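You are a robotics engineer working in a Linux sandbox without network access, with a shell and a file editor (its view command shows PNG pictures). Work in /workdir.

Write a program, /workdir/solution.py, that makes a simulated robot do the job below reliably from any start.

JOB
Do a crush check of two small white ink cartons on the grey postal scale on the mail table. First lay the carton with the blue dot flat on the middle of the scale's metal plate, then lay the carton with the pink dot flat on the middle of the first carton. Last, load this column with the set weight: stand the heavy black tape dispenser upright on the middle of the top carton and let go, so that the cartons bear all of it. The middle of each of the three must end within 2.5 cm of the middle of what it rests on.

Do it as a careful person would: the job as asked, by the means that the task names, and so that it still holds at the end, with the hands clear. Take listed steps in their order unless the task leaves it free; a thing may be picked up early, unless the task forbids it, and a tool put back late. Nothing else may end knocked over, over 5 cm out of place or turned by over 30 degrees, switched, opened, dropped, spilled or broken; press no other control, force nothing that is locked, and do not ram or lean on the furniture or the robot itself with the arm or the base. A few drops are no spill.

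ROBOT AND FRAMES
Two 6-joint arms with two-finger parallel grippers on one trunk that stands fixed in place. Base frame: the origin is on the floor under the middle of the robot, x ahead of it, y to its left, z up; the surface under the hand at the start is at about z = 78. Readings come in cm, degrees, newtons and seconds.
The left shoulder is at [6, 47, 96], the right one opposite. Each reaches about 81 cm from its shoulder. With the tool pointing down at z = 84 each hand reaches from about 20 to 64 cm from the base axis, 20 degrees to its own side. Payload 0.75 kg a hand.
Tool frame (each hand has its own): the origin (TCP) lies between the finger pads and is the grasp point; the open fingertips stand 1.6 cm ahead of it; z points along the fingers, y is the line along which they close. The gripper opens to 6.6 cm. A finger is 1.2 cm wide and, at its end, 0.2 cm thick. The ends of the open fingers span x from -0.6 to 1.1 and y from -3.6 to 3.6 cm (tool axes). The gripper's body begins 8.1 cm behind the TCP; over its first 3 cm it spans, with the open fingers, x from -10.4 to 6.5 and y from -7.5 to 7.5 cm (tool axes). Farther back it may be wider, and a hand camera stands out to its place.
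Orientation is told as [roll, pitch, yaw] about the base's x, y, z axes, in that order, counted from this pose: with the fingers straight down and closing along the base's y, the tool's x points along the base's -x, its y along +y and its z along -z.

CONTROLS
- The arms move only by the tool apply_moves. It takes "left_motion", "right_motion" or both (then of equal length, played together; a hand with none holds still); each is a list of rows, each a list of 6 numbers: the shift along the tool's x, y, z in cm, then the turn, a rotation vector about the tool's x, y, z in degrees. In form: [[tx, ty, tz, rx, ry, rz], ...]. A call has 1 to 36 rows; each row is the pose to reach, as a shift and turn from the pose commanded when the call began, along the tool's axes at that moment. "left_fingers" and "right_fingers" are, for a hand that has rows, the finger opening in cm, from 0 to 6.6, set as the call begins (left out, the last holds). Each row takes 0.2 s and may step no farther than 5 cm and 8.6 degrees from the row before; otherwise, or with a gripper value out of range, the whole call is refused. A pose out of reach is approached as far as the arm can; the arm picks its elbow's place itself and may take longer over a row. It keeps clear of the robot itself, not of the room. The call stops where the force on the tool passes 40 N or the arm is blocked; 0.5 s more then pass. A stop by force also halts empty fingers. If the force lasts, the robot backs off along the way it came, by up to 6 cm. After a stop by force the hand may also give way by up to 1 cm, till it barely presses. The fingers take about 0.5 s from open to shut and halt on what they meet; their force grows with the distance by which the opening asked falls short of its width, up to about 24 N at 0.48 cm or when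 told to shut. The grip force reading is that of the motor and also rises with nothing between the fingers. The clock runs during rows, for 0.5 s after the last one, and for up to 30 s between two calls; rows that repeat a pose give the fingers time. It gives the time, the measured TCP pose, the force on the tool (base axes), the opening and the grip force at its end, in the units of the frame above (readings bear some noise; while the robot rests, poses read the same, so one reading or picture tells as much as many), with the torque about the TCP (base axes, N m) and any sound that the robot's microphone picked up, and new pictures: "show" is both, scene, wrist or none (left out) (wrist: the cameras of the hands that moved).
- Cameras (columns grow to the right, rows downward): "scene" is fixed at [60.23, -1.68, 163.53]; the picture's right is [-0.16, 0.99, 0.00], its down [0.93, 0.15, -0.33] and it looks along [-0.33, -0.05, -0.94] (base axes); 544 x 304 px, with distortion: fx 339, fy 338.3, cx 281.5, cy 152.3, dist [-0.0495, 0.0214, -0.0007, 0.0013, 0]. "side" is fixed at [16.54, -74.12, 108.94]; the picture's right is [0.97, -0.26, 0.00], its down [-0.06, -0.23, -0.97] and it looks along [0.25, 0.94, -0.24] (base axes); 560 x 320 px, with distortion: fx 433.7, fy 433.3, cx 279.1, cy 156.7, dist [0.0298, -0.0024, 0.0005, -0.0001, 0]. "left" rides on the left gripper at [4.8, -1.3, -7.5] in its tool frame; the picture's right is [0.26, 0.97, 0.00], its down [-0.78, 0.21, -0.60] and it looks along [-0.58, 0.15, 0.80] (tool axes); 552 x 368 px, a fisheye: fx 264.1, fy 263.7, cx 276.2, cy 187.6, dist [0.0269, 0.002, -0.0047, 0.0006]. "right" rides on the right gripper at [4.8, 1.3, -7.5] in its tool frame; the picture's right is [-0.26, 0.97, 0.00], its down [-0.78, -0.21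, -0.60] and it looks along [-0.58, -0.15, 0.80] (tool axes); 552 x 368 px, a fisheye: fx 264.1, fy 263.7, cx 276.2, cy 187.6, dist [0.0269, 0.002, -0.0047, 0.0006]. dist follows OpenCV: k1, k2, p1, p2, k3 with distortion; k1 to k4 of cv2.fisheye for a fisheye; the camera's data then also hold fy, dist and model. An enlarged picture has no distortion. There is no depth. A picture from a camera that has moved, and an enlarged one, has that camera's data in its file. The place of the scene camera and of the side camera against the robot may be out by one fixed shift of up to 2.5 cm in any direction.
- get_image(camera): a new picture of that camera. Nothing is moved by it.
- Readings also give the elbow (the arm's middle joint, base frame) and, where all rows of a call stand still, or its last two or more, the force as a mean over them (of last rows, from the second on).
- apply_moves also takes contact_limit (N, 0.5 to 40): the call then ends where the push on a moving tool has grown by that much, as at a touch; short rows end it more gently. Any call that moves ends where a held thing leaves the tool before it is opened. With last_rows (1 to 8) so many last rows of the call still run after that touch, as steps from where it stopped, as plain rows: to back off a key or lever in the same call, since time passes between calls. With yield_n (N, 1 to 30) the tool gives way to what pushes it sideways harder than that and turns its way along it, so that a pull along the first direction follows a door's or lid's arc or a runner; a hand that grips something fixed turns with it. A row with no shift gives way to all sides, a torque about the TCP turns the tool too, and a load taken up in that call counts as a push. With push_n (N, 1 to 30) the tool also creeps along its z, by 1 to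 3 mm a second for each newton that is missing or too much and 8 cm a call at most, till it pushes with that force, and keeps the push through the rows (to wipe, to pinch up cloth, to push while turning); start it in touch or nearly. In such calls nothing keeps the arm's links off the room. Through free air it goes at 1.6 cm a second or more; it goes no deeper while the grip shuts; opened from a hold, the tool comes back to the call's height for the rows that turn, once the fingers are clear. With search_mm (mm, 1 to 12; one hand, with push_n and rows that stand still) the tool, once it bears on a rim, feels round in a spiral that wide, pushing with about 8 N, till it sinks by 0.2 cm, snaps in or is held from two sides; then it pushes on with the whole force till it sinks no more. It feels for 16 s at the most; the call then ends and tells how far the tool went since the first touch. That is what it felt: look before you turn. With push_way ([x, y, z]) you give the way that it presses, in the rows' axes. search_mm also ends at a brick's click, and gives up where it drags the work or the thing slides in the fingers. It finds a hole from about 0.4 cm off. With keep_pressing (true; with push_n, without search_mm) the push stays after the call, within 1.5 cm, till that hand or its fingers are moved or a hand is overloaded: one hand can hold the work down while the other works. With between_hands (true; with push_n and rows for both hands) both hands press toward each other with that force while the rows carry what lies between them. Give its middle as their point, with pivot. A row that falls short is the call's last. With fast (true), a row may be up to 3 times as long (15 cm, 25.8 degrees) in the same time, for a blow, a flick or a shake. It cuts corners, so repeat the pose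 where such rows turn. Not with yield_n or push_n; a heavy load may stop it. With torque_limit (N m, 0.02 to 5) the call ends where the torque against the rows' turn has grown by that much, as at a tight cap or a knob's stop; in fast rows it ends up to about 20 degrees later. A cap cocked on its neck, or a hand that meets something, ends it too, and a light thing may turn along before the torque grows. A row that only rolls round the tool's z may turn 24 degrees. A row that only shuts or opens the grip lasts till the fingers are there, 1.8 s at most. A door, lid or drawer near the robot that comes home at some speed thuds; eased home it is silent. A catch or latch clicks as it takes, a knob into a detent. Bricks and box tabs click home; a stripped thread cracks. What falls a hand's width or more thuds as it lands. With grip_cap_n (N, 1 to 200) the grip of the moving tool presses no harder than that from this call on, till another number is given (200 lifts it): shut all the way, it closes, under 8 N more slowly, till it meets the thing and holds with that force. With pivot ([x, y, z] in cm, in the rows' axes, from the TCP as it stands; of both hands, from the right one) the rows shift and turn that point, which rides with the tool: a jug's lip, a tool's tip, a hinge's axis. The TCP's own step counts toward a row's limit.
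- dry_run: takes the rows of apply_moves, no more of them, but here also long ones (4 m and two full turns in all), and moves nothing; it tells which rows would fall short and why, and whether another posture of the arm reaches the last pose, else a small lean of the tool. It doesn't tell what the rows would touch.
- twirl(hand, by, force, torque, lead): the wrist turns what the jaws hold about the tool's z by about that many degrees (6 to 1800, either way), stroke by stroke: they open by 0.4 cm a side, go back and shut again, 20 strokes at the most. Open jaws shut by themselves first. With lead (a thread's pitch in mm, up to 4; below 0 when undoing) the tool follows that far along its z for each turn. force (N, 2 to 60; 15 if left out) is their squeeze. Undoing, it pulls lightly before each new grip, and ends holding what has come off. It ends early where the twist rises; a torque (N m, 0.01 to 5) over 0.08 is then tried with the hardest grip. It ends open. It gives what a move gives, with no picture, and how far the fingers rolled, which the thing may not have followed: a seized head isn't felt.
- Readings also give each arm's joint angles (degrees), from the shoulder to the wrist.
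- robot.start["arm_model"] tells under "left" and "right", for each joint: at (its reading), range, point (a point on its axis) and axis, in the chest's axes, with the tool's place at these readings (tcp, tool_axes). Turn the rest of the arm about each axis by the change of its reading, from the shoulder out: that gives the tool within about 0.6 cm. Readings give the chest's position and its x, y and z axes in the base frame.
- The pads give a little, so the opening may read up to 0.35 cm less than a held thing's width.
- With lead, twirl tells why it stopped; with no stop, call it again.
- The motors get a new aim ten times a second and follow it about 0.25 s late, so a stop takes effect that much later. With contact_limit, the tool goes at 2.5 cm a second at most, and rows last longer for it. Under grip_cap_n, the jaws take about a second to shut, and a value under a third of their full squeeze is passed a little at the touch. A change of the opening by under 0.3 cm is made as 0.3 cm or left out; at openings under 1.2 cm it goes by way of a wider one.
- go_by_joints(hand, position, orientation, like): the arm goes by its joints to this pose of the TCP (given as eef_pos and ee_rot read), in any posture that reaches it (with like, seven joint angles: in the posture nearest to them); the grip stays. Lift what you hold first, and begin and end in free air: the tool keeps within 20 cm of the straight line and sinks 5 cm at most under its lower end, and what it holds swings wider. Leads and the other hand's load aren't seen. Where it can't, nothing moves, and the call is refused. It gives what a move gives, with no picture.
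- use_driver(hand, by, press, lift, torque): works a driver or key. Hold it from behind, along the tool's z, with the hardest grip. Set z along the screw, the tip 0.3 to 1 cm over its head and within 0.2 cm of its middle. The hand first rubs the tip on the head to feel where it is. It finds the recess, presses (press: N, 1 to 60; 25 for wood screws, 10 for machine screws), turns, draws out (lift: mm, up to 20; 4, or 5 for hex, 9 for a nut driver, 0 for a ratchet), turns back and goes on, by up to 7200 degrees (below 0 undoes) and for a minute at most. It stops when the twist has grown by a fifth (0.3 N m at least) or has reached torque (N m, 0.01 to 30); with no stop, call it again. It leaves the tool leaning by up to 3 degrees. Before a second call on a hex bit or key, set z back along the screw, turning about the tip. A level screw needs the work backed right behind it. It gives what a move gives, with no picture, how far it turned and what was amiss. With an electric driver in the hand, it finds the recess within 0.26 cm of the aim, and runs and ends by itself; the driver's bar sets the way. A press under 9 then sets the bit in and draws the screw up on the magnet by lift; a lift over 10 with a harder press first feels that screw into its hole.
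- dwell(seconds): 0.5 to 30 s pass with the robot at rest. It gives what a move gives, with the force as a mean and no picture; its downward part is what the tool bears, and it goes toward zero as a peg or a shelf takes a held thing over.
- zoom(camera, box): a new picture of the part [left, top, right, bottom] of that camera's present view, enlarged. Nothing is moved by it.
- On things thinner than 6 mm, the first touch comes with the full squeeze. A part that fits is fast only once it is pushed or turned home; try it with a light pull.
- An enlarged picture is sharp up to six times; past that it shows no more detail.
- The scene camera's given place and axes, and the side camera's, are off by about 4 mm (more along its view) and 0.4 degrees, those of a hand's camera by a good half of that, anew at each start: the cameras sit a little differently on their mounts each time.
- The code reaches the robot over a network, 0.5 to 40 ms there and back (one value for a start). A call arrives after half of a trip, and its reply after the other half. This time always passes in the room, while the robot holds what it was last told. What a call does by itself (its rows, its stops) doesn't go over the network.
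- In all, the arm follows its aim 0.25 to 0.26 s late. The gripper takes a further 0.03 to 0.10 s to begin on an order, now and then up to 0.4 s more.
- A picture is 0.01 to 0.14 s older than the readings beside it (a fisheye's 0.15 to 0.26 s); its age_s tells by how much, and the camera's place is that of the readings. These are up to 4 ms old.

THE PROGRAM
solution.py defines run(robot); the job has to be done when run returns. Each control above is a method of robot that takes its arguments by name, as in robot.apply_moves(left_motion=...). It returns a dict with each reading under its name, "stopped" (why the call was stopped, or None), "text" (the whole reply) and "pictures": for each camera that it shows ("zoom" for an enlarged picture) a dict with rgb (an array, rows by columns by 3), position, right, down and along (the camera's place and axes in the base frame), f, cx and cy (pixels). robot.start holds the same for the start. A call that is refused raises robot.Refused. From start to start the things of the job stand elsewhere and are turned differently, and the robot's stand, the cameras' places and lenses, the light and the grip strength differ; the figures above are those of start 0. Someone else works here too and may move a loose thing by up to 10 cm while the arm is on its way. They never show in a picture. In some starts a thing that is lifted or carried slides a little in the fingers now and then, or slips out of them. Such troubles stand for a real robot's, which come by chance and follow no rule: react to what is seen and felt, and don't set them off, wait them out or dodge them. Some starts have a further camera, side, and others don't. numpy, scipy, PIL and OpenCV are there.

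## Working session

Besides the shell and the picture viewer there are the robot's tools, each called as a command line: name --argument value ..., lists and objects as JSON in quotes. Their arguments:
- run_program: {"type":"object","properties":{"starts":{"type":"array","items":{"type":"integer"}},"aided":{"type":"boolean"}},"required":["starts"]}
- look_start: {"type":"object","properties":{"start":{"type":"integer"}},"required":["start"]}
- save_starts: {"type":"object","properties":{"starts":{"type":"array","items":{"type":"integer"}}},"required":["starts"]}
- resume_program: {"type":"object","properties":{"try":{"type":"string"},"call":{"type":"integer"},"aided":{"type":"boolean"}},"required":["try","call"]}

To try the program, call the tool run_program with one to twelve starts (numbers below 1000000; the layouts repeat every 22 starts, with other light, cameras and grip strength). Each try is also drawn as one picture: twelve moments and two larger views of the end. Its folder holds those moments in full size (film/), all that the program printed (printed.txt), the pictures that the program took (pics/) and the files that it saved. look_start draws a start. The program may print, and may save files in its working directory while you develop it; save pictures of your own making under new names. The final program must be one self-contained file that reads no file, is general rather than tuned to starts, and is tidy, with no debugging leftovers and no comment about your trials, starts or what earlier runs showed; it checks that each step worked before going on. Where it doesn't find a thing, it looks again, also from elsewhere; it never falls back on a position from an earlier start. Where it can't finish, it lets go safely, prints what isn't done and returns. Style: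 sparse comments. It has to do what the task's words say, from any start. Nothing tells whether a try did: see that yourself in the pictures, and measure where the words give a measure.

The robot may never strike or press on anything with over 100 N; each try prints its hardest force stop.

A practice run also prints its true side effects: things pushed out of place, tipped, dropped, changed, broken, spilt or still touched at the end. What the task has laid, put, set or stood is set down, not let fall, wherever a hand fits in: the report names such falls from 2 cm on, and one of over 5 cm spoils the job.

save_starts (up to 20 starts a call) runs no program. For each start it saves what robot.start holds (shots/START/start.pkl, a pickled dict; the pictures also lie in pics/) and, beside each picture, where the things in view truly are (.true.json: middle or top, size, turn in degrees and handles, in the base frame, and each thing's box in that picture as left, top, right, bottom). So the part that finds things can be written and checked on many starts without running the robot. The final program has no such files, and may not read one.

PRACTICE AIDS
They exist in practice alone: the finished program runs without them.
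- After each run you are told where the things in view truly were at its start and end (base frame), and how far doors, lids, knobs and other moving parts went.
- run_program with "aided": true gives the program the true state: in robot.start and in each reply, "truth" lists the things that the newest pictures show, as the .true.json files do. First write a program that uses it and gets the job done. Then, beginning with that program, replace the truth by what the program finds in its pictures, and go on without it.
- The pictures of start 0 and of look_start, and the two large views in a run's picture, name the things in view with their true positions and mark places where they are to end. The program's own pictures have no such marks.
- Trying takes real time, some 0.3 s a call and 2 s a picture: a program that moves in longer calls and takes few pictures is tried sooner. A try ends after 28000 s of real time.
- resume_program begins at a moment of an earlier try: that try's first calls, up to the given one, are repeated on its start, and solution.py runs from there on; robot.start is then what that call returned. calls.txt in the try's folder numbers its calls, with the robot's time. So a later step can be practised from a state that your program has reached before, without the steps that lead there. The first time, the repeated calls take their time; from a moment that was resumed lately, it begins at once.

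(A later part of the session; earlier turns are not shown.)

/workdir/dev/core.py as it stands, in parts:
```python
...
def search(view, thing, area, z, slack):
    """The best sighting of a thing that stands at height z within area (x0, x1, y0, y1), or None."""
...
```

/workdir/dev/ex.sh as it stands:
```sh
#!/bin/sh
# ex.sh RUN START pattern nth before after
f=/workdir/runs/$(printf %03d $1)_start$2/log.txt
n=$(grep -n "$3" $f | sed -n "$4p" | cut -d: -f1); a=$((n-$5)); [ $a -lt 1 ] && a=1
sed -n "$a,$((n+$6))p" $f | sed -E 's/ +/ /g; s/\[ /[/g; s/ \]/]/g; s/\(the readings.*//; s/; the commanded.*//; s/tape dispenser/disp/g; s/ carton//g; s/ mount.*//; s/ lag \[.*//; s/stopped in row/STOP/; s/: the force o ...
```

```bash
cd /workdir; cat src/c_*.py
```

```text
# ---------------------------------------------------------------- the things

ANY = (0.0, 0.0, 0.0)
DARKER = (-1 / 3, -1 / 3, -1 / 3)
LIGHTER = (1 / 3, 1 / 3, 1 / 3)
YELLOWER = (0.5, 0.5, -1.0)


class Edges:
    """Points on edges of a thing; `inner` is the colour that the inner side has more of."""

    def __init__(self, name, points, tangents, outward, inner, weight=1.0):
        self.name, self.points, self.tangents, self.outward = name, points, tangents, outward
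        self.inner, self.weight = inner, weight

    def only(self, keep):
        return Edges(self.name, self.points[keep], self.tangents[keep], self.outward[keep], self.inner, self.weight)


def painted(name, corners, spacing, inner, weight=1.0):
    """The border of a patch on a top face, given anticlockwise."""
    points, tangents = along(corners, spacing)
    return Edges(name, points, tangents, np.cross(tangents, UP), inner, weight)


class Thing:
    """A known shape. `pose` is where it was last seen; `lost` tells that it has to be looked for.

    Its edges may be out by `blur` pixels. A sighting counts from the quality `sure` on.
    A thing to be carried has `holds` (the tool's pose on it, with a cost), the height `lip`
    that the fingertips pass, and the reach that the arm should have to `spare` with it.
    """
    sure, certain, blur = 0.55, 0.85, 1.0
    reaches = (0.9, 0.7, 0.5, 0.35, 0.25, 0.15, 0.15)
    mark_at = 0.0

    def __init__(self, name):
        self.name, self.pose, self.lost, self.fell = name, None, True, False

    def tint(self, view, T):
        """From 0 to 1: whether the picture has the thing's colours at this pose."""
        return 1.0

    def clear(self, points, eye):
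        """Whether the lines of sight through the points miss the thing."""
        steps = np.sinh(np.linspace(-3, 3, 31))
        return self.distance(points[:, None] + unit(points - eye)[:, None] * steps[:, None]).min(1) > 0

    def outline(self, name, lines, radius, eye, inner, weight=1.0, knobs=()):
        """The parts of rounded edges and corners (knobs) that stand against the background."""
        points, tangents = (np.vstack(part) for part in zip(*(along(line, 0.5) for line in lines)))
        across = np.abs((unit(points - eye) * tangents).sum(1)) < 0.85
        points, side = points[across], unit(np.cross(tangents, points - eye))[across]
        points, outward = np.vstack([points, points]), np.vstack([side, -side])
        for knob in knobs:
            a = np.arange(12)[:, None] * np.pi / 6
            u = unit(np.cross(knob - eye, (0.3, 0.9, 0.1)))
            outward = np.vstack([outward, u * np.cos(a) + np.cross(unit(knob - eye), u) * np.sin(a)])
            points = np.vstack([points, np.tile(knob, (12, 1))])
        points = points + radius * outward
        edges = Edges(name, points, np.cross(outward, unit(points - eye)), outward, inner, weight)
        return edges.only(self.clear(points + 0.08 * outward, eye))

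    def hull(self, spacing=99):
        x, y, z = self.size
        return box_points((-x / 2, -y / 2, 0), (x / 2, y / 2, z), spacing)

    def top(self):
        return self.pose @ pose((0, 0, self.size[2]))

    def off(self, T, height):
        """A pose moved away from the thing along its upright axis."""
        return pose(height * self.pose[:3, 2]) @ T

    def surroundings(self, size):
        """The area round its mark."""
        return round_about(self.pose @ pose((self.mark_at, 0, 0)), size)

    def under(self, point):
        return (abs(apply(inv(self.pose), point)[:2]) < np.array(self.size[:2]) / 2).all()


class Dot:
    """The coloured dot of a carton by itself."""
    reaches, blur = (1.0, 0.6, 0.3), 1.0

    def __init__(self, colour):
        a = np.linspace(0, 2 * np.pi, 49)
        self.colour = np.float32(colour)
        inner = 0.7 * np.maximum(self.colour, 0) - (0, 1, 0)
        self.circle = painted("mark", np.c_[1.8 * np.cos(a), 1.8 * np.sin(a), np.full(49, 2.4)], 1, inner)

    def edges(self, eye):
        return [self.circle]

    def tint(self, view, T):
        inside, outside = (view.sample(apply(T, self.circle.points * (k, k, 1))) for k in (0.65, 1.35))
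        return np.clip(np.log((inside + 20) / (outside + 20)) @ self.colour / (0.08 if view.near else 0.03), 0, 1)


class Carton(Thing):
    size = (9.0, 6.0, 2.4)
    mark_height = 2.4
    lip, look_height, spare, heavy = 2.4, 3.0, 2.5, False
    holds = [(fingers_at(x, 0, z, heading, pitch), 0.25 * abs(x) + (z - 0.6) + ((pitch - 18) / 20) ** 2)
             for x, z, heading, pitch in product((0, -1, -2, 1, 2), (0.6, 1.0), (0, 180), (10, 20, 28, 35))]

    def __init__(self, name, colour):
        super().__init__(name)
        self.dot = Dot(colour)
        self.tint = self.dot.tint

    def distance(self, points):
        return box_distance(points, (-4.5, -3, 0), (4.5, 3, 2.4))

    def edges(self, eye):
        foot = [rectangle(-4.5, 4.5, -3, 3, 0)]
        return [self.dot.circle,
                painted("rim", rectangle(-4.5, 4.5, -3, 3, 2.4), 0.35, ANY),
                self.outline("foot", foot, 0, eye, ANY, 0.2)]

    def likeness(self, plan):
        """How much each place of a plan view looks like the thing, and how it would be turned."""
        light = np.log(plan.rgb + 20)
        disc = plan.mean(light, lambda x, y: np.hypot(x, y) < 1.45)
        ring = [plan.mean(light, lambda x, y: (abs(np.hypot(x, y) - 2.45) < 0.3) & (np.cos(np.arctan2(y, x) - a) > 0.8))
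                for a in np.arange(6) * np.pi / 3]
        darker = np.sort((ring - disc)[..., 1], 0)
        tinted = np.sort((disc - ring) @ self.dot.colour, 0)
        even = darker[1] - 0.5 * (darker[-2] - darker[1])
        return np.sqrt(np.clip(even, 0, 0.5) * np.clip(tinted[1], 0, 0.5)), np.zeros_like(even)

    def guesses(self, view, mark, slack):
        """Poses to try, given the likely pose of the thing's mark."""
        dot = fit(view, self.dot, mark, mark, (3, 3, slack[2], 0.1, 0.1, 0.1))
        first = 0 if self.pose is None else yaw_of(self.pose)
        return [flat(*dot.pose[:3, 3], first + turn) for turn in range(0, 180, 20) if dot.mark > 0.4]


class Tape:
    """The yellow tape of the dispenser by itself."""
    reaches, blur = (2.5, 1.8, 1.2, 0.8, 0.5), 1.0

    def __init__(self, dispenser):
        self.edges, self.tint = dispenser.tape_edges, dispenser.tint


class Dispenser(Thing):
    size = (15.0, 5.8, 7.2)
    sure, certain, blur = 0.56, 0.8, 2.0
    mark_height = 6.5
    lip, look_height, spare, heavy = 4.3, 7.3, 5.5, True
    # From the cutter's end, a leaning hand has the cutter right in front of its camera.
    holds = [(fingers_at(x, 0, z, heading, pitch), 1.2 * abs(x - 0.4) + 0.8 * (z - 0.7) + (0.15 if heading else 0.02) * abs(pitch - 12))
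             for x, z, heading, pitch in product((0.4, -0.4, 1.2), (0.7, 1.3, 2.0), (0, 180), (4, 12, 20, 28, 35))]
    half, rounding = 2.88, 0.5
    wall = np.array([(-7.0, 0.5), (-7.0, 2.26), (-6.5, 3.07), (-5.2, 3.86), (-4.0, 4.56), (-3.2, 4.71),
                     (-2.4, 4.41), (-1.4, 3.96), (-0.3, 3.43), (1.0, 3.08), (2.3, 2.92), (3.7, 2.82),
                     (5.0, 3.3), (5.75, 4.3), (6.15, 5.25), (7.0, 5.25), (7.0, 0.5)])
    roll = (-2.75, 3.89, 3.33)
    tape_end = (6.6, 5.8)
    tape_half = 0.99

    def distance(self, points):
        x, y, z = np.moveaxis(points, -1, 0)
        top = self.wall[1:-1]
        slope = np.interp(x, (top[1:, 0] + top[:-1, 0]) / 2, np.diff(top[:, 1]) / np.diff(top[:, 0]))
        above = (z - np.interp(x, *top.T)) / np.hypot(1, slope)
        r = self.rounding
        d = np.stack([abs(x) - self.wall[-1, 0], abs(y) - self.half + r, np.maximum(above, self.wall[0, 1] - z)], -1)
        body = np.linalg.norm(np.maximum(d, 0), axis=-1) + np.minimum(d.max(-1), 0) - r
        from_hub = np.hypot(x - self.roll[0], z - self.roll[1])
        roll = np.maximum(from_hub - self.roll[2], abs(y) - self.tape_half)
        hub = np.maximum(from_hub - 1.5, abs(y) - 2.3)
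        return np.minimum(body, np.minimum(roll, hub))

    def tape(self, y, eye):
        """Those points along the tape, from the cutter back over the roll, that face the eye; and their tangents."""
        (cx, cz, r), (ex, ez) = self.roll, self.tape_end
        a = np.linspace(np.arctan2(ez - cz, ex - cx) + np.arccos(r / np.hypot(ex - cx, ez - cz)), 3.0, 14)
        path = np.vstack([[ex, ez], np.c_[cx + r * np.cos(a), cz + r * np.sin(a)]])
        spacing = np.clip(0.03 * (np.hypot(eye[0] - cx, eye[2] - cz) - r), 0.08, 0.35)
        points, tangents = along(np.insert(path, 1, y, axis=1), spacing)
        facing = (np.cross(tangents, (0, 1, 0)) * unit(points - eye)).sum(1) > 0.2
        return points[facing], tangents[facing]

    def edges(self, eye):
        side = self.half - self.rounding
        loop = np.vstack([self.wall, self.wall[:1]])
        lines = [np.insert(loop, 1, y, axis=1) for y in (-side, side)]
        lines += [[(x, -side, z), (x, side, z)] for x, z in self.wall[[0, -1]]]
        knobs = [np.array([x, y, z]) for x, z in self.wall[[0, 1, 2, -3, -2, -1]] for y in (-side, side)]
        return [self.outline("rim", lines, self.rounding, eye, DARKER, 0.7, knobs)] + self.tape_edges(eye)

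    def tape_edges(self, eye):
        (cx, cz, r), (ex, ez), h = self.roll, self.tape_end, self.tape_half
        edges = []
        for s in (-1, 1):
            points, tangents = self.tape(s * h, eye)
            sight = unit(points - eye)
            beside = points[:, [0, 2]] + sight[:, [0, 2]] * (0.3 / np.maximum(abs(sight[:, 1:2]), 0.1))
            on_roll = (s * sight[:, 1] < 0.02) & (np.hypot(*(beside - (cx, cz)).T) < r + 0.7)
            edges.append(Edges("mark", points, tangents, np.tile((0.0, s, 0.0), (len(points), 1)), YELLOWER).only(~on_roll))
        across = np.linspace(-0.8 * h, 0.8 * h, 6)[:, None] * (0, 1, 0)
        toward, spread = np.arctan2(eye[2] - cz, eye[0] - cx), np.arccos(min(1.0, r / np.hypot(eye[0] - cx, eye[2] - cz)))
        back, front = (np.array([np.cos(a), 0.0, np.sin(a)]) for a in (toward + spread, toward - spread))
        ends = [((cx, 0, cz) + r * back, back)] if back[0] < -0.3 else []
        ends += [((cx, 0, cz) + r * front, front)] if front[0] < 0.15 else [((ex, 0, ez), (1.0, 0.0, 0.0))]
        return edges + [Edges("end", point + across, np.tile((0.0, 1.0, 0.0), (6, 1)), np.tile(outward, (6, 1)), YELLOWER)
                        for point, outward in ends]

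    def tint(self, view, T):
        eye = apply(inv(T), view.position)
        if self.distance(eye) < 4:
            return 1.0
        tape = view.sample(apply(T, self.tape(0, eye)[0]))
        wall = view.sample(apply(T, np.vstack([np.insert(self.wall[1:-3], 1, y, axis=1) for y in (-2.4, 2.4)])))
        return np.clip((tape - wall) @ YELLOWER / (tape.mean() + 60) / 0.1, 0, 1) * (wall.mean() < tape.mean())

    def likeness(self, plan):
        yellow = plan.rgb @ np.float32(YELLOWER)
        grey = plan.rgb.mean(-1)

        def score(yaw):
            def part(image, x0, x1, y0, y1):
                return plan.mean(image, lambda x, y: (x > x0) & (x < x1) & (y > y0) & (y < y1), yaw)
            strip = np.minimum(part(yellow, -5, 0, -0.7, 0.7), part(yellow, 0, 5, -0.7, 0.7))
            light = part(grey, -5, 5, -0.7, 0.7)
            flanks = [(-5, 5, -2.3, -1.3), (-5, 5, 1.3, 2.3)]
            beside = np.maximum(*(part(yellow, *f) for f in flanks))
            dark = np.minimum(*(part(grey, *f) for f in flanks))
            return (strip - beside) / (light + 60) * np.clip(3 * (1 - dark / (light + 1)), 0, 1)

        return plan.best_turn(score, np.arange(0, 180, 9))

    def guesses(self, view, mark, slack):
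        for s, half in product((0, 2.5, -2.5), (0, 180)):
            T = mark @ flat(0, 0, 0, half) @ pose((s, 0, 0))
            yield fit(view, Tape(self), T, T, (5, 5, 0.1, 0.1, 0.1, 20)).pose


class Scale(Thing):
    """Its origin lies under the middle of the plate, with the panel toward -x."""
    size = (18.0, 20.0, 4.4)
    sure, certain = 0.65, 0.75
    reaches = (2.2, 1.8, 1.5, 1.2) + Thing.reaches
    mark_at, mark_height = -12.2, 3.1
    display = (-13.45, -10.95, -3.2, 3.2)

    def distance(self, points):
        body = box_distance(points, (-14.3, -9.3, 0.7), (8.3, 9.3, 2.3)) - 0.7
        buttons = box_distance(points, (-13.7, -9, 2), (-10.7, 9, 4))
        return np.min([body, buttons, box_distance(points, (-9, -10, 3.9), (9, 10, 4.4))], 0)

    def edges(self, eye):
        lines = [rectangle(-14.3, 8.3, -9.3, 9.3, z) for z in (0.7, 2.3)]
        return [painted("mark", rectangle(*self.display, self.mark_height), 0.4, LIGHTER),
                painted("rim", rectangle(-9, 9, -10, 10, 4.4), 0.8, ANY),
                self.outline("foot", lines, 0.7, eye, DARKER, 0.3)]

    def likeness(self, plan):
        grey = np.log(plan.rgb.mean(-1) + 15)

        def score(yaw):
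            def part(x0, x1, y0, y1):
                return plan.mean(grey, lambda x, y: (x > x0) & (x < x1) & (y > y0) & (y < y1), yaw)
            lit = np.minimum(part(-1, 1, -2.9, 0), part(-1, 1, 0, 2.9))
            panel = np.max([part(-2.3, -1.5, -3, 3), part(1.5, 2.3, -3, 3),
                            part(-1.2, 1.2, -4.5, -3.5), part(-1.2, 1.2, 3.5, 4.5)], 0)
            return lit - panel

        return plan.best_turn(score, np.arange(0, 180, 9))

    def guesses(self, view, mark, slack):
        return [mark @ flat(0, 0, 0, half + turn) @ pose((-self.mark_at, 0, 0)) for turn in (0, -6, 6, -12, 12) for half in (0, 180)]
```

```bash
cd /workdir/dev; cat ../runs/030_start116/printed.txt; ./ex.sh 30 116 "#10[0-9] " 1 6 45; echo ......; ./ex.sh 30 116 "no way" 1 30 32
```

```text
relay: blue carton, right hand
stack: blue carton, left hand
the blue carton has shifted
stack: blue carton, left hand
stack: pink carton, left hand
the left arm was stopped
stack: pink carton, left hand
relay: tape dispenser, right hand
stack: tape dispenser, left hand
no way to take the tape dispenser
done
 #99 get_image 'right'}
 search pink z78.0: (38.6,-1.9,78.8 y89 t2.4) m0.76 r0.76 s0.58 TRUE(38.2,-1.8,79.6 y-90 t22)@99
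 search pink z81.9: (43.5,1.4,82.0 y71 t0.6) m0.37 r0.57 s0.47 TRUE(38.2,-1.8,79.6 y-90 t22)@99
 search pink z84.4: None TRUE(38.2,-1.8,79.6 y-90 t22)@99
APPROACH
plan stack pink left x-1.0 z0.6 p10 h180 c0.6 from (38.6,-1.2,78.0 y89 t0.0) to (51.2,12.2,84.4 y142 t0.0)
 #100 195.9s r 12r [24.87 -45.14 105.17] F[10.7 2.1 3.7] o6.60 d35 
 #101 201.4s l 25r [38.43 1.33 87.83] F[1. -1.9 5.5] o6.58 d55 
 #102 get_image 'left'}
 search pink z78.0: (25.0,-2.7,78.2 y-121 t2.2) m0.58 r0.67 s0.47 TRUE(38.2,-1.8,79.6 y-90 t22)@102
 search pink z81.9: None TRUE(38.2,-1.8,79.6 y-90 t22)@102
 search pink z84.4: (43.5,6.1,85.0 y109 t1.8) m0.35 r0.55 s0.62 TRUE(38.2,-1.8,79.6 y-90 t22)@102
 search pink z79.0: (38.2,-1.4,78.9 y88 t21.6) m1.00 r1.00 s1.00 TRUE(38.2,-1.8,79.6 y-90 t22)@102
 error left [-2.26 3.44 1.56] -> (38.2,-1.4,78.9 y88 t21.6)
 fit scale: (51.3,11.9,77.2 y-1 t0.7) m0.00 r1.00 s0.21 TRUE(51.0,12.0,78.0 y0 t0)@102
 fit scale: (51.3,11.9,77.2 y-1 t0.7) m0.00 r1.00 s0.21 TRUE(51.0,12.0,78.0 y0 t0)@102
 fit scale: (51.3,11.9,77.3 y-1 t0.7) m0.00 r1.00 s0.21 TRUE(51.0,12.0,78.0 y0 t0)@102
 fit disp: (36.6,-21.7,77.1 y-0 t0.2) m0.87 r0.53 s0.96 TRUE(36.4,-21.7,78.0 y0 t0)@102
 search disp z78.0: (37.2,-19.0,77.9 y-132 t0.5) m0.71 r0.49 s1.00 TRUE(36.4,-21.7,78.0 y0 t0)@102
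plan stack pink left x0.0 z0.6 p28 h180 c0.6 from (38.2,-1.4,78.9 y88 t21.6) to (51.2,12.2,84.4 y142 t0.0)
PRINT stack: pink, left hand
TAKE
LINE_UP
 #103 206.6s l 9r [38.27 -2.74 83.41] F[-4.5 8.7 3.9] o6.58 d58 
 #104 zoom 'left'
 best pink: (38.4,-1.4,79.0 y89 t21.9) m1.00 r0.98 t1.0 s1.00 TRUE(38.2,-1.8,79.6 y-90 t22)@104
 error left [-2.26 3.44 1.56] -> (38.4,-1.4,79.0 y89 t21.9)
 #105 207.8s l 3r [38.31 -2.74 83.4] F[-1.6 0.5 1.2] o6.58 d58 
 #106 208.9s l 3r [38.38 -2.73 82.99] F[14. -21.1 -0.4] o6.58 d58 
 #107 210.0s l 3r [38.58 -2.93 83.87] F[-7.5 11.2 -5.9] o6.58 d58 
 #108 211.1s l 3r [38.41 -2.61 82.85] F[18.4 -28. -2.] o6.58 d58 
 #109 212.4s l 4r [38.24 -2.21 81.94] F[17.9 -28.2 -3.4] o6.58 d58 
 #110 213.8s l 4r [38.51 -1.74 81.19] F[17.9 -26.8 -3.4] o6.58 d57 
 fingers 0
 #111 215.5s l 5r [38.51 -1.73 81.21] F[16.2 -22.9 -0.6] o5.79 d57 
LIFT
 #112 217.0s l 5r [38.69 -1.93 82.73] F[-2.9 2.1 -7.8] o5.79 d58 
 #113 get_image 'left'}
 best pink: (38.7,-1.7,80.5 y89 t21.5) m1.00 r0.85 t1.0 s0.84 TRUE(38.5,-2.0,81.1 y-90 t22)@113
 load True moved [-0.06 0. 0.02] [0. -0.43 0.]
SET_DOWN
 #114 220.0s l 12r [38.45 -1.01 88.44] F[12.7 -17.7 -2.6] o5.79 d52 
 #115 224.2s l 18r [39.96 1.51 88.52] F[-1.7 3.6 -0.7] o5.79 d49 
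CHECK_SUPPORT
 #116 zoom 'scene'
 search blue z82.0: (51.4,12.3,82.3 y-36 t0.1) m1.00 r1.00 s1.00 TRUE(51.6,12.9,82.3 y-36 t0)@116
 #117 227.2s l 12r [50.6 12.64 89.15] F[-11.5 9.1 -3.] o5.79 d47 
 #118 get_image 'left'}
 best pink: (51.1,12.3,87.0 y142 t0.2) m1.00 r0.98 t1.0 s0.84 TRUE(51.1,12.8,87.3 y-36 t1)@118
 load True moved [-0.01 0. 0.05] [0. -0.05 0.]
 #119 228.8s l 5r [50.94 12.74 88.14] F[1.9 -2.4 5.4] o5.79 d47 
 #120 229.9s l 3r [50.9 12.74 87.63] F[-0.2 1.1 5.1] o5.79 d47 
......
CHECK_SUPPORT
 #167 zoom 'scene'
 search pink z84.4: (51.5,12.4,84.7 y145 t0.2) m1.00 r0.98 s1.00 TRUE(51.5,12.8,84.7 y-35 t0)@167
 #168 get_image 'left'}
 best disp: (40.4,1.2,89.8 y-38 t0.7) m0.91 r1.00 t1.0 s0.63 TRUE(40.6,1.9,90.0 y-37 t2)@168
 load True moved [-0. 0. -0.04] [0. -0.21 0.]
 #169 320.1s l 12r [50.71 12.56 92.86] F[-15.1 11.9 -7.5] o5.78 d46 
 #170 get_image 'left'}
 best disp: (50.9,12.6,90.3 y-36 t0.5) m0.94 r0.92 t1.0 s0.63 TRUE(51.1,13.1,90.5 y-37 t2)@170
 load True moved [0.01 0. 0.01] [0. 0.07 0.]
 #171 322.5s l 9r [51.22 12.53 90.48] F[1.7 -1.6 1.4] o5.78 d46 
 #172 323.6s l 3r [51.28 12.42 90.14] F[2.8 -1.6 2.] o5.78 d46 
 #173 324.7s l 3r [51.04 12.31 89.59] F[3.1 -1.6 1.2] o5.78 d45 
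 #174 325.8s l 3r [51.15 12.3 89.52] F[1.4 -3.3 4.4] o5.78 d45 
 #175 327.0s l 3r [51.2 12.26 89.32] F[0.4 -2.7 5.7] o5.78 d45 
 touch True -0.12 miss [-0.05 -0.05 0.17]
 #176 327.8s l 1r [51.17 12.27 89.29] F[-6.8 5. -0.1] o5.78 d45 
 fingers 6.6
 #177 329.3s l 5r [51.21 12.27 89.31] F[-5.3 5.5 0.8] o6.60 d45 
 #178 332.8s l 15r [51.23 12.23 95.22] F[-1.8 0.3 -9.2] o6.60 d47 
 #179 335.6s l 11r [42.62 18.66 102.6] F[10.9 -10.2 3.3] o6.60 d40 
 #180 get_image 'left'}
 search disp z86.8: (51.3,12.6,86.1 y-37 t2.8) m0.89 r0.73 s0.87 TRUE(51.7,12.8,87.0 y-37 t0)@180
 search disp z84.4: (51.3,12.6,86.0 y-37 t2.8) m0.87 r0.74 s0.87 TRUE(51.7,12.8,87.0 y-37 t0)@180
 search disp z81.9: (52.3,12.1,85.3 y-38 t0.7) m0.92 r0.81 s0.91 TRUE(51.7,12.8,87.0 y-37 t0)@180
 error left [-1.73 4.1 3.59] -> (52.3,12.4,85.2 y-37 t0.0)
 fit scale: (49.6,12.7,77.3 y-2 t0.1) m0.00 r0.62 s0.17 TRUE(51.0,12.0,78.0 y0 t0)@180
 fit scale: (49.6,12.7,77.2 y-1 t0.1) m0.00 r0.63 s0.18 TRUE(51.0,12.0,78.0 y0 t0)@180
 fit scale: (49.5,12.7,77.3 y-2 t0.1) m0.00 r0.62 s0.17 TRUE(51.0,12.0,78.0 y0 t0)@180
APPROACH
PRINT no way to take the disp
RECOVER
SURVEY
 #181 344.4s l 13r [25.23 45.08 104.82] F[8.4 -2.6 1.9] o6.60 d33 
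 #182 zoom 'scene'
 #183 zoom 'scene'
 #184 zoom 'scene'
 search disp z84.4: (51.4,12.0,84.6 y-38 t0.5) m1.00 r0.96 s0.95 TRUE(51.7,12.8,87.0 y-37 t0)@184
 search disp z84.4: (51.4,12.0,84.4 y142 t0.1) m0.98 r0.84 s1.00 TRUE(51.7,12.8,87.0 y-37 t0)@184
 search disp z84.4: (51.3,12.0,84.6 y-37 t0.1) m1.00 r0.91 s1.00 TRUE(51.7,12.8,87.0 y-37 t0)@184
FINISH
PRINT done
real 628s
```

```bash
cd /workdir/dev; cat ../runs/030_start118/printed.txt; ./ex.sh 30 118 "#149 " 1 12 75
```

```text
relay: blue carton, right hand
stack: blue carton, left hand
relay: pink carton, right hand
stack: pink carton, left hand
relay: tape dispenser, right hand
stack: tape dispenser, left hand
the tape dispenser has slid in the fingers
stack: tape dispenser, left hand
done
 best disp: (33.4,-6.2,78.2 y-31 t2.7) m0.98 r0.93 t1.0 s0.84 TRUE(33.7,-4.7,78.0 y-31 t0)@140
 error left [-2.94 6.4 7.32] -> (32.9,-6.4,78.2 y-31 t0.0)
 #141 261.1s l 10r [32.82 -6.22 84.73] F[2.4 -5.3 5.] o6.59 d49 
 #142 262.6s l 5r [32.74 -6.33 83.09] F[2.9 -5.8 5.1] o6.59 d49 
 #143 264.1s l 5r [32.69 -6.26 81.72] F[1.6 -6.2 5.2] o6.59 d48 
 #144 265.6s l 5r [32.61 -6.31 80.46] F[-2.3 7.2 6.4] o6.59 d48 
 fingers 0
 #145 267.3s l 5r [32.52 -6.38 80.44] F[-6.7 18.3 5.9] o5.78 d49 
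LIFT
 #146 269.7s l 9r [32.22 -4.1 80.39] F[4.1 -23.7 -4.3] o5.78 d46 
 #147 271.2s l 5r [32.58 -2.71 80.53] F[2.6 -14.8 -14.5] o5.78 d46 
 #148 272.7s l 5r [33.03 -3.87 81.93] F[0.2 -1.1 -14.8] o5.78 d46 
 #149 get_image 'left'}
 best disp: (33.0,-3.9,79.8 y-32 t1.7) m1.00 r0.50 t1.0 s0.53 TRUE(34.3,-2.0,79.5 y-31 t2)@149
 best disp: (34.4,-4.1,81.1 y-28 t23.2) m1.00 r0.84 t1.0 s0.81 TRUE(34.3,-2.0,79.5 y-31 t2)@149
 load True moved [-1.66 0. -0.54] [0. -23.51 0.]
LOWER_AND_LET_GO
 #150 275.5s l 5r [34.12 -3.65 82.16] F[-9.7 25.6 -2.2] o5.78 d53 
 #151 276.6s l 3r [33.68 -4.16 81.05] F[-9.5 24. 1.3] o5.78 d54 
 #152 277.7s l 3r [33.24 -4.51 80.93] F[11.5 -24.7 -10.6] o5.78 d54 
 #153 278.8s l 3r [33.42 -4.03 80.25] F[3.1 -10. -0.2] o5.78 d53 
 #154 279.9s l 3r [33.47 -4. 80.28] F[-11. 24.3 -0.8] o5.78 d53 
 #155 281.0s l 3r [33.67 -4.12 80.22] F[-13.8 26.2 5.7] o5.78 d54 
 touch True 0.94 miss [-0.44 0.12 -0.87]
 #156 281.7s l 1r [33.66 -4.11 80.22] F[-4. 8.6 -0.2] o5.78 d54 
 fingers 6.6
 #157 283.2s l 5r [33.62 -4.02 80.21] F[-6.3 13.2 0.3] o6.59 d54 
 #158 286.7s l 15r [33.39 -3.62 85.7] F[-0.6 0.3 -8.2] o6.59 d54 
PRINT the disp has slid in the fingers
RECOVER
 #159 289.4s l 11r [33.38 -3.66 91.57] F[-2.6 4.4 -9.9] o6.59 d56 
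APPROACH
plan stack disp left x0.4 z0.7 p35 h0 c1.7 from (34.5,-4.6,78.0 y-31 t0.0) to (51.8,11.7,87.1 y-38 t0.0)
 #160 292.1s l 10r [25.2 0.83 93.34] F[4.5 -19.1 -0.5] o6.59 d41 
 #161 get_image 'left'}
 search disp z78.0: (32.4,-4.9,78.4 y-32 t2.8) m0.98 r0.99 s0.85 TRUE(33.4,-2.8,78.0 y-31 t0)@161
 error left [-1.22 4.16 8.] -> (33.0,-4.3,78.5 y-32 t0.0)
 fit scale: (50.6,10.9,78.9 y-1 t0.7) m0.86 r0.52 s0.86 TRUE(51.1,12.2,78.0 y-1 t0)@161
 fit scale: (50.7,10.9,78.8 y-1 t0.9) m0.98 r0.46 s0.86 TRUE(51.1,12.2,78.0 y-1 t0)@161
 fit scale: (50.6,10.9,78.9 y-1 t0.7) m0.86 r0.53 s0.86 TRUE(51.1,12.2,78.0 y-1 t0)@161
plan stack disp left x0.4 z0.7 p35 h0 c1.3 from (33.0,-4.3,78.5 y-32 t0.0) to (51.8,11.7,87.1 y-38 t0.0)
PRINT stack: disp, left hand
TAKE
LINE_UP
 #162 296.9s l 18r [32.88 -4.17 88.53] F[1.3 -4.9 6.] o6.59 d47 
 #163 zoom 'left'
 best disp: (32.8,-4.2,78.2 y-31 t2.5) m0.98 r0.91 t1.0 s0.81 TRUE(33.4,-2.8,78.0 y-31 t0)@163
 error left [-2.78 6.07 7.67] -> (32.5,-4.5,78.2 y-32 t0.0)
 #164 299.4s l 10r [32.26 -4.4 84.68] F[0.5 -4.3 5.2] o6.59 d47 
 #165 300.9s l 5r [32.18 -4.44 83.02] F[1.7 -6.1 6.] o6.59 d47 
 #166 302.4s l 5r [32.31 -4.39 81.74] F[0.5 -5.2 5.8] o6.59 d46 
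 #167 304.0s l 5r [32.26 -4.4 80.31] F[-0.7 1.3 5.7] o6.59 d46 
 fingers 0
 #168 305.7s l 5r [32.14 -4.49 80.29] F[-2.1 6.6 7.] o5.78 d47 
LIFT
 #169 307.2s l 5r [32.36 -4.5 81.46] F[-1.3 2.6 -16.3] o5.78 d47 
 #170 308.3s l 3r [32.36 -4.83 82.32] F[3. -8.4 -14.] o5.78 d47 
 #171 get_image 'left'}
 best disp: (32.7,-4.6,80.1 y-32 t0.7) m0.71 r0.86 t1.0 s0.61 TRUE(33.6,-2.9,80.0 y-31 t0)@171
 load True moved [0.14 0. 0.08] [0. 0.67 0.]
SET_DOWN
 #172 311.3s l 11r [32.26 -4.77 91.72] F[0.5 1.4 -17.2] o5.78 d48 
 #173 313.8s l 10r [40.54 0.91 91.99] F[10.6 -17.7 -10.] o5.78 d46 
CHECK_SUPPORT
 #174 zoom 'scene'
 search pink z84.7: (52.2,12.1,85.8 y-39 t0.1) m1.00 r0.91 s1.00 TRUE(52.0,12.7,84.7 y-39 t0)@174
 #175 get_image 'left'}
 best disp: (40.6,0.9,90.0 y-39 t0.4) m1.00 r0.42 t1.0 s0.47 TRUE(41.4,2.6,89.8 y-40 t1)@175
 best disp: (41.7,0.2,91.3 y-38 t22.6) m1.00 r0.69 t1.0 s0.75 TRUE(41.4,2.6,89.8 y-40 t1)@175
 #176 zoom 'left'
 best disp: (40.7,0.9,90.1 y-39 t2.3) m1.00 r0.42 t1.0 s0.86 TRUE(41.4,2.6,89.8 y-40 t1)@176
 best disp: (39.9,1.9,89.6 y-40 t26.7) m1.00 r0.62 t1.0 s0.70 TRUE(41.4,2.6,89.8 y-40 t1)@176
 load False moved [0. 0. 0.] [0. -0. 0.]
 #177 318.2s l 4r [40.48 0.98 92.78] F[-1. 0.7 -17.] o5.78 d46 
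 #178 321.1s l 12r [51.48 12.33 92.63] F[-17. 12.2 -7.1] o5.78 d45 
 #179 get_image 'left'}
 best disp: (51.5,12.3,90.6 y-39 t0.8) m1.00 r0.50 t1.0 s0.48 TRUE(52.2,13.9,90.7 y-41 t3)@179
 best disp: (52.6,12.1,91.3 y-36 t13.6) m1.00 r0.53 t1.0 s0.60 TRUE(52.2,13.9,90.7 y-41 t3)@179
 #180 zoom 'left'
 best disp: (51.6,12.3,90.7 y-39 t1.5) m1.00 r0.71 t1.0 s0.84 TRUE(52.2,13.8,90.8 y-41 t3)@180
 load True moved [-0.13 -0. -0.33] [0. -1.21 0.]
 #181 325.2s l 9r [51.66 11.72 89.97] F[3.8 -2.8 1.1] o5.78 d46 
 #182 326.3s l 3r [51.63 11.73 89.55] F[3. -4.3 1.9] o5.78 d46 
 #183 327.4s l 3r [51.77 11.74 89.24] F[1.3 -1.9 1.8] o5.78 d45 
 #184 328.5s l 3r [51.87 11.78 89.15] F[-1. -1.4 4.1] o5.78 d45 
 #185 329.6s l 3r [51.88 11.76 88.86] F[-3.2 1.4 5.8] o5.78 d45 
 touch True -0.12 miss [-0.05 0.05 0.17]
 #186 330.3s l 1r [51.86 11.75 88.84] F[0.3 -0.1 -1.4] o5.78 d45 
```

```bash
cd /workdir/runs; python3 - <<'E'
import re,glob
for f in sorted(glob.glob('*/log.txt')):
    last={}; ctx=''; out=[]
    for l in open(f):
        if re.match(r'[A-Z_]+$',l.strip()): ctx=l.strip()
        m=re.search(r'(search|fit|best) (scale|blue carton|pink carton|tape dispenser).*TRUE\(([-\d.]+),([-\d.]+),([-\d.]+)',l)
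        if m:
            p=tuple(float(m[i]) for i in (3,4,5))
            if m[2]=='scale' and m[2] in last and abs(p[0]-last[m[2]][0])+abs(p[1]-last[m[2]][1])>0.15: out.append((last[m[2]],p,ctx))
            last[m[2]]=p
    if out: print(f,out)
E
grep -h -c . */printed.txt | wc -l; cat */printed.txt | grep -v -E "^(stack|relay|pull|done)" | sed -E 's/(blue|pink) carton/carton/g' | sort | uniq -c | sort -rn | head -30
```

```text
024_start8/log.txt [((51.0, 12.0, 78.0), (51.4, 12.4, 78.0), 'CHECK_SUPPORT')]
030_start115/log.txt [((51.0, 12.0, 78.0), (59.8, 25.8, 78.0), 'CHECK_SUPPORT')]
030_start118/log.txt [((51.0, 12.0, 78.0), (51.1, 12.2, 78.0), 'APPROACH')]
88
     42 the tape dispenser has shifted
     38 the carton is not to be seen on the scale
     32 the carton is not where it was
     23 the left arm was stopped
     20 the right arm was stopped
     18 the carton has shifted
     15 no way to take the carton
     12 the scale is not where it was
     11 the left arm stopped: stopped in row 6 (left hand): the force on the tool passed its limit at 40 N (the readings are from after the stop); the commanded pose is now the measured one
     11 hold 0.4 0.7 12
      9 the tape dispenser has slid in the fingers
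      5 not done: the carton is not in place, the tape dispenser is not in place
      4 the scale is not where it seemed to be
      4 not done: the tape dispenser is not in place
      4 not done: the carton is not in place, the carton is not in place, the tape dispenser is not in place
      4 Traceback (most recent call last):
      3 the right arm stopped: stopped in row 5 (right hand): the force on the tool passed its limit at 40 N (the readings are from after the stop); the commanded pose is now the measured one
      3 the left arm stopped: stopped in row 5 (left hand): the force on the tool passed its limit at 40 N (the readings are from after the stop); the commanded pose is now the measured one
      3 hold 0.4 2.6 4
      2 the tape dispenser is not where it was
      2 the right arm stopped: stopped in row 6 (right hand): the force on the tool passed its limit at 40 N (the readings are from after the stop); the commanded pose is now the measured one
      2 the left arm fell short
      2 the fingers are held up at the carton
      2 the carton has slid in the fingers
      2 left_opening: 6.6
      2 left_joint angles: [4.7, -31.2, 0.0, 120.8, 1.0, 91.7, 8.2]
      2 left_grip_force: 0.1
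      2 left_ee_rot: [-0.8, 1.4, 3.6]
      2 hold 0.4 1.5 12
      2 ['truth', 'pictures', 'arm_model']
```

```bash
cd /workdir; cat src/a_*.py src/b_*.py src/d_*.py
```

```text
"""Crush check: stack two ink cartons on the postal scale and load them with the tape dispenser.

Lengths are in cm, angles in degrees, poses are 4x4 matrices. The frame of a thing has its
origin under its middle, x along its length and z up.
"""
import copy
from contextlib import suppress
from itertools import product

import cv2
import numpy as np
from scipy.spatial.transform import Rotation

TABLE = 78.0
UP = np.array([0.0, 0.0, 1.0])
TOOL_DOWN = np.diag([-1.0, 1.0, -1.0, 1.0])
TIP = np.array([0.35, 0.0, 1.55])


# ---------------------------------------------------------------- geometry

def pose(position=(0, 0, 0), turn=(0, 0, 0)):
    T = np.eye(4)
    T[:3, :3] = Rotation.from_rotvec(turn, degrees=True).as_matrix()
    T[:3, 3] = position
    return T


def flat(x, y, z, yaw):
    return pose((x, y, z), (0, 0, yaw))


def fingers_at(x, y, z, heading, pitch):
    """The tool pose with its fingertips at a point, leaning forward along the heading."""
    return flat(x, y, z, heading) @ pose(turn=(0, -pitch, 0)) @ TOOL_DOWN @ pose(-TIP)


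def pitch_of(tool):
    return np.degrees(np.arcsin(-tool[2, 0]))


def leaning(tool, pitch):
    return fingers_at(*apply(tool, TIP), yaw_of(tool @ TOOL_DOWN), pitch)


def raised(T, height):
    return pose((0, 0, height)) @ T


def inv(T):
    return np.linalg.inv(T)


def apply(T, points):
    return np.asarray(points, float) @ T[:3, :3].T + T[:3, 3]


def unit(v):
    return v / (np.linalg.norm(v, axis=-1, keepdims=True) + 1e-12)


def turn_of(R):
    return Rotation.from_matrix(R[:3, :3]).as_rotvec(degrees=True)


def yaw_of(T):
    return np.degrees(np.arctan2(T[1, 0], T[0, 0]))


def tilt_of(T):
    return np.degrees(np.arccos(np.clip(T[2, 2], -1, 1)))


def levelled(T, z=None):
    return flat(T[0, 3], T[1, 3], T[2, 3] if z is None else z, yaw_of(T))


def apart(A, B):
    return np.linalg.norm(A[:2, 3] - B[:2, 3])


def level_shift(A, B):
    """The shift that brings B under or over A."""
    return pose((A - B)[:3, 3] * (1, 1, 0))


def nudged(T, step):
    """T shifted by step[:3] and turned about its own origin by step[3:], in base axes."""
    N = pose(turn=step[3:]) @ T
    N[:3, 3] = T[:3, 3] + step[:3]
    return N


def difference(A, B):
    """The step for which nudged(B, step) is A."""
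    return np.r_[A[:3, 3] - B[:3, 3], turn_of(A[:3, :3] @ B[:3, :3].T)]


def between(A, B, shares):
    step = difference(B, A)
    return [nudged(A, step * share) for share in shares]


def wrapped(angle, period=360):
    return (angle + period / 2) % period - period / 2


def round_about(T, size):
    x, y = T[:2, 3]
    return x - size, x + size, y - size, y + size


def box_points(low, high, spacing=1.3):
    axes = [np.linspace(a, b, int((b - a) / spacing) + 2) for a, b in zip(low, high)]
    grid = np.stack(np.meshgrid(*axes), -1).reshape(-1, 3)
    return grid[box_distance(grid, low, high) > -1e-6]


def box_distance(points, low, high):
    d = np.maximum(np.asarray(low) - points, points - np.asarray(high))
    return np.linalg.norm(np.maximum(d, 0), axis=-1) + np.minimum(d.max(-1), 0)


def along(corners, spacing):
    """Evenly spaced points of a polyline, and its tangents there."""
    corners = np.asarray(corners, float)
    points, tangents = [], []
    for a, b in zip(corners[:-1], corners[1:]):
        n = max(1, round(np.linalg.norm(b - a) / spacing))
        points.append(a + (b - a) * ((np.arange(n) + 0.5) / n)[:, None])
        tangents.append(np.tile(unit(b - a), (n, 1)))
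    return np.vstack(points), np.vstack(tangents)


def rectangle(x0, x1, y0, y1, z):
    return [(x0, y0, z), (x1, y0, z), (x1, y1, z), (x0, y1, z), (x0, y0, z)]


# ---------------------------------------------------------------- pictures

class View:
    """A picture with its camera; `near` for that of a hand. White is taken from the light parts unless given."""

    def __init__(self, picture, near=False, white=None):
        self.near = near
        self.rgb = np.asarray(picture["rgb"], np.float32)
        u, _, v = np.linalg.svd(np.array([picture[k] for k in ("right", "down", "along")], float).T)
        self.axes, self.position = u @ v, np.array(picture["position"], float)
        self.focal = np.array([picture["f"], picture.get("fy", picture["f"])])
        self.centre = np.array([picture["cx"], picture["cy"]])
        self.fisheye = picture.get("model") == "fisheye"
        self.dist = np.array(picture.get("dist", np.zeros(5)), float)
        self.open = np.zeros(self.rgb.shape[:2], np.uint8)
        self.open[3:-3, 3:-3] = 1
        if self.fisheye:
            v, u = np.indices(self.open.shape)
            self.open[np.hypot(u - self.centre[0], v - self.centre[1]) > 1.07 * self.focal[0]] = 0
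        self.past_fingers, self.to_tool, self.opening = np.ones_like(self.open), np.eye(4), 0.0
        if white is None:
            grey = self.rgb.mean(-1)
            light = self.rgb[(grey > np.percentile(grey, 70)) & (self.rgb.max(-1) < 254)]
            white = np.median(light, 0) if len(light) > 500 else np.ones(3)
        self.white = white
        self.rgb = self.rgb * (white.mean() / white).astype(np.float32)

    def project(self, points):
        x, y, z = np.moveaxis((np.asarray(points, float) - self.position) @ self.axes, -1, 0)
        if self.fisheye:
            r = np.hypot(x, y) + 1e-9
            t = np.minimum(np.arctan2(r, z), 1.5)
            gain = t * np.polyval(np.r_[self.dist[3::-1], 1], t * t) / r
            return np.stack([x * gain, y * gain], -1) * self.focal + self.centre
        z = np.maximum(z, 0.1)
        x, y = np.clip(x / z, -3, 3), np.clip(y / z, -3, 3)
        k1, k2, p1, p2, k3 = self.dist
        r2 = x * x + y * y
        gain = 1 + r2 * (k1 + r2 * (k2 + r2 * k3))
        return np.stack([x * gain + 2 * p1 * x * y + p2 * (r2 + 2 * x * x),
                         y * gain + 2 * p2 * x * y + p1 * (r2 + 2 * y * y)], -1) * self.focal + self.centre

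    def colours(self, pixels):
        return cv2.remap(self.rgb, pixels.astype(np.float32), None, cv2.INTER_LINEAR, borderMode=cv2.BORDER_REPLICATE)

    def shows(self, pixels, points=None):
        """Whether the pixels are in view. The fingers hide none of the given points that lie between them."""
        u, v = np.moveaxis(np.rint(pixels).astype(int), -1, 0)
        at = np.clip(v, 0, self.open.shape[0] - 1), np.clip(u, 0, self.open.shape[1] - 1)
        past = self.past_fingers[at] > 0
        if points is not None:
            past |= abs(apply(self.to_tool, points)[..., 1]) < self.opening / 2 - 0.5
        return past & (self.open[at] > 0)

    def sample(self, points):
        """The median colour at those of the points that are in view."""
        pixels = self.project(points)
        pixels = pixels[self.shows(pixels, points)]
        return np.median(self.colours(pixels[None])[0], 0) if len(pixels) else np.zeros(3)

    def hide(self, mask, corners):
        """Clear the part of a mask that a convex body covers."""
        corners = np.asarray(corners, float)
        t = np.linspace(0, 1, 5)[:, None, None, None]
        pixels = self.project((corners[:, None] * t + corners[None] * (1 - t)).reshape(-1, 3))
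        hull = cv2.convexHull(np.rint(pixels).astype(np.int32))
        cv2.fillConvexPoly(mask, hull, 0)
        cv2.polylines(mask, [hull], True, 0, 8)

    def hide_fingers(self, tool, opening):
        self.to_tool, self.opening = inv(tool), opening
        for side in (-1, 1):
            root = [(x, side * (opening / 2 + 0.5), -7) for x in (-2.5, 2.5)]
            self.hide(self.past_fingers, apply(tool, finger_points(side, opening, (0, 5.7)) + root))

    def without(self, bodies):
        view = copy.copy(self)
        view.open = self.open.copy()
        for corners in bodies:
            view.hide(view.open, corners)
        return view

    def move(self, T):
        self.axes, self.position = T[:3, :3] @ self.axes, apply(T, self.position)
        self.to_tool = self.to_tool @ inv(T)

    def box_round(self, points, margin=12):
        pixels = self.project(points)
        size = self.open.shape[::-1]
        box = np.clip([pixels.min(0) - margin, pixels.max(0) + margin], 0, size).astype(int)
        return box.ravel().tolist() if (box[1] - box[0]).min() > 20 else None

    def pixels_per_cm(self, point):
        return self.focal[0] / np.linalg.norm(point - self.position)


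# ---------------------------------------------------------------- finding things

class Plan:
    """A view resampled on a level plane, as seen from straight above."""
    cell = 0.25

    def __init__(self, view, z, area):
        self.xs, self.ys = np.arange(area[0], area[1], self.cell), np.arange(area[2], area[3], self.cell)
        x, y = np.meshgrid(self.xs, self.ys, indexing="ij")
        pixels = view.project(np.stack([x, y, np.full_like(x, z)], -1))
        self.rgb, self.seen = view.colours(pixels), view.shows(pixels)

    def mean(self, image, inside, yaw=0.0):
        x, y = np.mgrid[-24:25, -24:25] * self.cell
        c, s = np.cos(np.radians(yaw)), np.sin(np.radians(yaw))
        kernel = inside(c * x + s * y, c * y - s * x).astype(np.float32)
        return cv2.filter2D(image, -1, kernel / kernel.sum())

    @staticmethod
    def best_turn(score, yaws):
        scores = np.array([score(yaw) for yaw in yaws])
        return scores.max(0), yaws[scores.argmax(0)]

    def peaks(self, score, count):
        score = np.where(self.seen, score, -1).astype(np.float32)
        least = max(0.012, 0.3 * score.max())
        for _ in range(count):
            i, j = np.unravel_index(score.argmax(), score.shape)
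            if score[i, j] < least:
                return
            yield i, j
            cv2.circle(score, (int(j), int(i)), int(4 / self.cell), -1, -1)


class Trace:
    """The edges of a thing at a pose, with the picture's contrast across them."""

    def __init__(self, view, thing, T, reach):
        groups = thing.edges(apply(inv(T), view.position))

        def joined(value):
            return np.concatenate([value(g) for g in groups])

        points = joined(lambda g: g.points)
        pixels = view.project(apply(T, points))
        ahead = view.project(apply(T, points + 0.05 * joined(lambda g: g.tangents))) - pixels
        out = view.project(apply(T, points + 0.05 * joined(lambda g: g.outward))) - pixels
        ahead = unit(ahead)
        normals = ahead[:, ::-1] * (1, -1)
        normals *= np.sign((normals * out).sum(1))[:, None]
        # Edges that are nearer than the thing's origin are searched in wider steps.
        nearness = np.linalg.norm(T[:3, 3] - view.position) / np.linalg.norm(apply(T, points) - view.position, axis=1)
        normals *= np.maximum(1, nearness / 1.2)[:, None] ** 1.5
        keep = view.shows(pixels, apply(T, points))
        self.all_names = joined(lambda g: np.full(len(g.points), g.name))
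        self.names, self.points, self.pixels, self.normals = (a[keep] for a in (self.all_names, points, pixels, normals))
        self.weights = joined(lambda g: np.full(len(g.points), g.weight))[keep]
        if not keep.any():
            return
        inner = joined(lambda g: np.tile(g.inner, (len(g.points), 1)))[keep]
        self.offsets = np.arange(-np.ceil(reach) - 1, np.ceil(reach) + 1.1, 0.5)
        across = self.pixels[:, None] + self.normals[:, None] * self.offsets[:, None]
        colours = np.mean([view.colours(across + k * ahead[keep][:, None]) for k in (-2, -1, 0, 1, 2)], 0)
        step = colours[:, :-4] - colours[:, 4:]
        self.offsets = self.offsets[2:-2]
        signed = (step * inner[:, None]).sum(-1)
        contrast = np.where(inner.any(1)[:, None], signed, np.linalg.norm(step, axis=-1) / 1.7)
        self.contrast = contrast / (colours.mean((1, 2))[:, None] + 60) * view.shows(across[:, 2:-2], apply(T, self.points)[:, None])

    def nearest(self, reach):
        """Offset and contrast of the most likely edge across each point."""
        c = self.contrast
        peak = (c[:, 1:-1] >= c[:, :-2]) & (c[:, 1:-1] >= c[:, 2:])
        merit = np.sqrt(np.maximum(c[:, 1:-1], 0)) * peak * np.exp(-0.7 * (self.offsets[1:-1] / reach) ** 2)
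        rows, k = np.arange(len(c)), merit.argmax(1) + 1
        a, b, d = c[rows, k - 1], c[rows, k], c[rows, k + 1]
        fine = np.clip(0.25 * (d - a) / (2 * b - a - d + 1e-9), -0.5, 0.5)
        return self.offsets[k] + fine, b * (merit.max(1) > 0)


class Sighting:
    """A fitted pose, with the share of the thing's edges that the picture bears out."""

    def __init__(self, view, thing, T):
        self.pose = T
        close = max(thing.blur, 0.07 * view.pixels_per_cm(T[:3, 3]))
        trace = Trace(view, thing, T, 3 * close)
        self.quality = self.mark = self.rim = self.tint = self.shown = 0.0
        if len(trace.points) < 20:
            return
        offsets, contrast = trace.nearest(3 * close)
        good = (abs(offsets) < close) * np.clip(contrast / 0.02, 0, 1)
        self.mark, self.rim = (good[trace.names == n].sum() / max(12, (trace.names == n).sum()) for n in ("mark", "rim"))
        self.shown = len(trace.points) / len(trace.all_names)
        self.tint = thing.tint(view, T)
        ends = ((abs(offsets) < 2.5 * close) * np.clip(contrast / 0.02, 0, 1))[trace.names == "end"]
        self.quality = self.mark * self.rim * self.tint * (min(1.0, 0.4 + 0.75 * ends.mean()) if len(ends) else 1.0)


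def fit(view, thing, start, prior, slack):
    """Pull the pose onto the picture's edges. `slack` is how far each of its six values may leave the prior."""
    T = start
    for reach in thing.reaches:
        reach = max(2.0, reach * view.pixels_per_cm(T[:3, 3]))
        trace = Trace(view, thing, T, reach)
        if len(trace.points) < 20:
            break
        offsets, contrast = trace.nearest(reach)
        trust = trace.weights * np.clip(contrast / 0.05, 0, 1)
        moved = [view.project(apply(nudged(T, 0.01 * e), trace.points)) - trace.pixels for e in np.eye(6)]
        J = np.stack([(m * trace.normals).sum(1) / 0.01 for m in moved], 1) / np.square(trace.normals).sum(1)[:, None]
        hold = 1 / np.square(slack)
        step = np.zeros(6)
        for width in (0.6, 0.4, 0.3, 0.25):
            w = trust / (1 + ((offsets - J @ step) / (width * reach)) ** 2) ** 2 / max(1.0, reach / 3) ** 2
            step = np.linalg.solve((J.T * w) @ J + np.diag(hold), (J.T * w) @ offsets + hold * difference(prior, T))
        T = nudged(T, step)
    return Sighting(view, thing, T)


def best_fit(view, thing, guesses, slack, least_shown=0.0, z=None):
    """The best of the fits from several guesses, or None. With z, the thing is expected level at that height."""
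    best = None
    for guess in guesses:
        seen = fit(view, thing, guess, guess if z is None else levelled(guess, z), slack)
        if seen.shown > least_shown and (best is None or seen.quality > best.quality + 0.03):
            best = seen
            if best.quality > thing.certain:
                break
    return best


def near(T):
    return [pose(shift) @ T for shift in np.vstack([np.zeros(3), 0.5 * np.eye(3), -0.5 * np.eye(3)])]


def search(view, thing, area, z, slack):
    """The best sighting of a thing that stands at height z within area (x0, x1, y0, y1), or None."""
    plan = Plan(view, z + thing.mark_height, area)
    score, yaws = thing.likeness(plan)
    guesses = (guess for i, j in plan.peaks(score, 3)
               for guess in thing.guesses(view, flat(plan.xs[i], plan.ys[j], z, yaws[i, j]), slack))
    seen = best_fit(view, thing, guesses, slack, 0.45, z)
    if seen and 0.3 < seen.quality < thing.certain:
        return best_fit(view, thing, near(seen.pose), slack, 0.45, z)
    return seen


def search_aslant(view, carton, area, z):
    """The same for a carton that leans on something."""
    plan = Plan(view, z + carton.mark_height, area)
    starts = (pose((plan.xs[i], plan.ys[j], z + carton.mark_height), (25 * np.cos(a), 25 * np.sin(a), 0)) @ pose(-carton.mark_height * UP)
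              for i, j in plan.peaks(carton.likeness(plan)[0], 2) for a in np.arange(6) * np.pi / 3)
    dots = (fit(view, carton.dot, T, T, (3, 3, 3, 8, 8, 0.1)) for T in starts)
    guesses = (dot.pose @ flat(0, 0, 0, turn) for dot in dots if dot.mark * dot.tint > 0.5 for turn in range(0, 180, 20))
    return best_fit(view, carton, guesses, (5, 5, 3, 12, 12, 20), 0.45)
```

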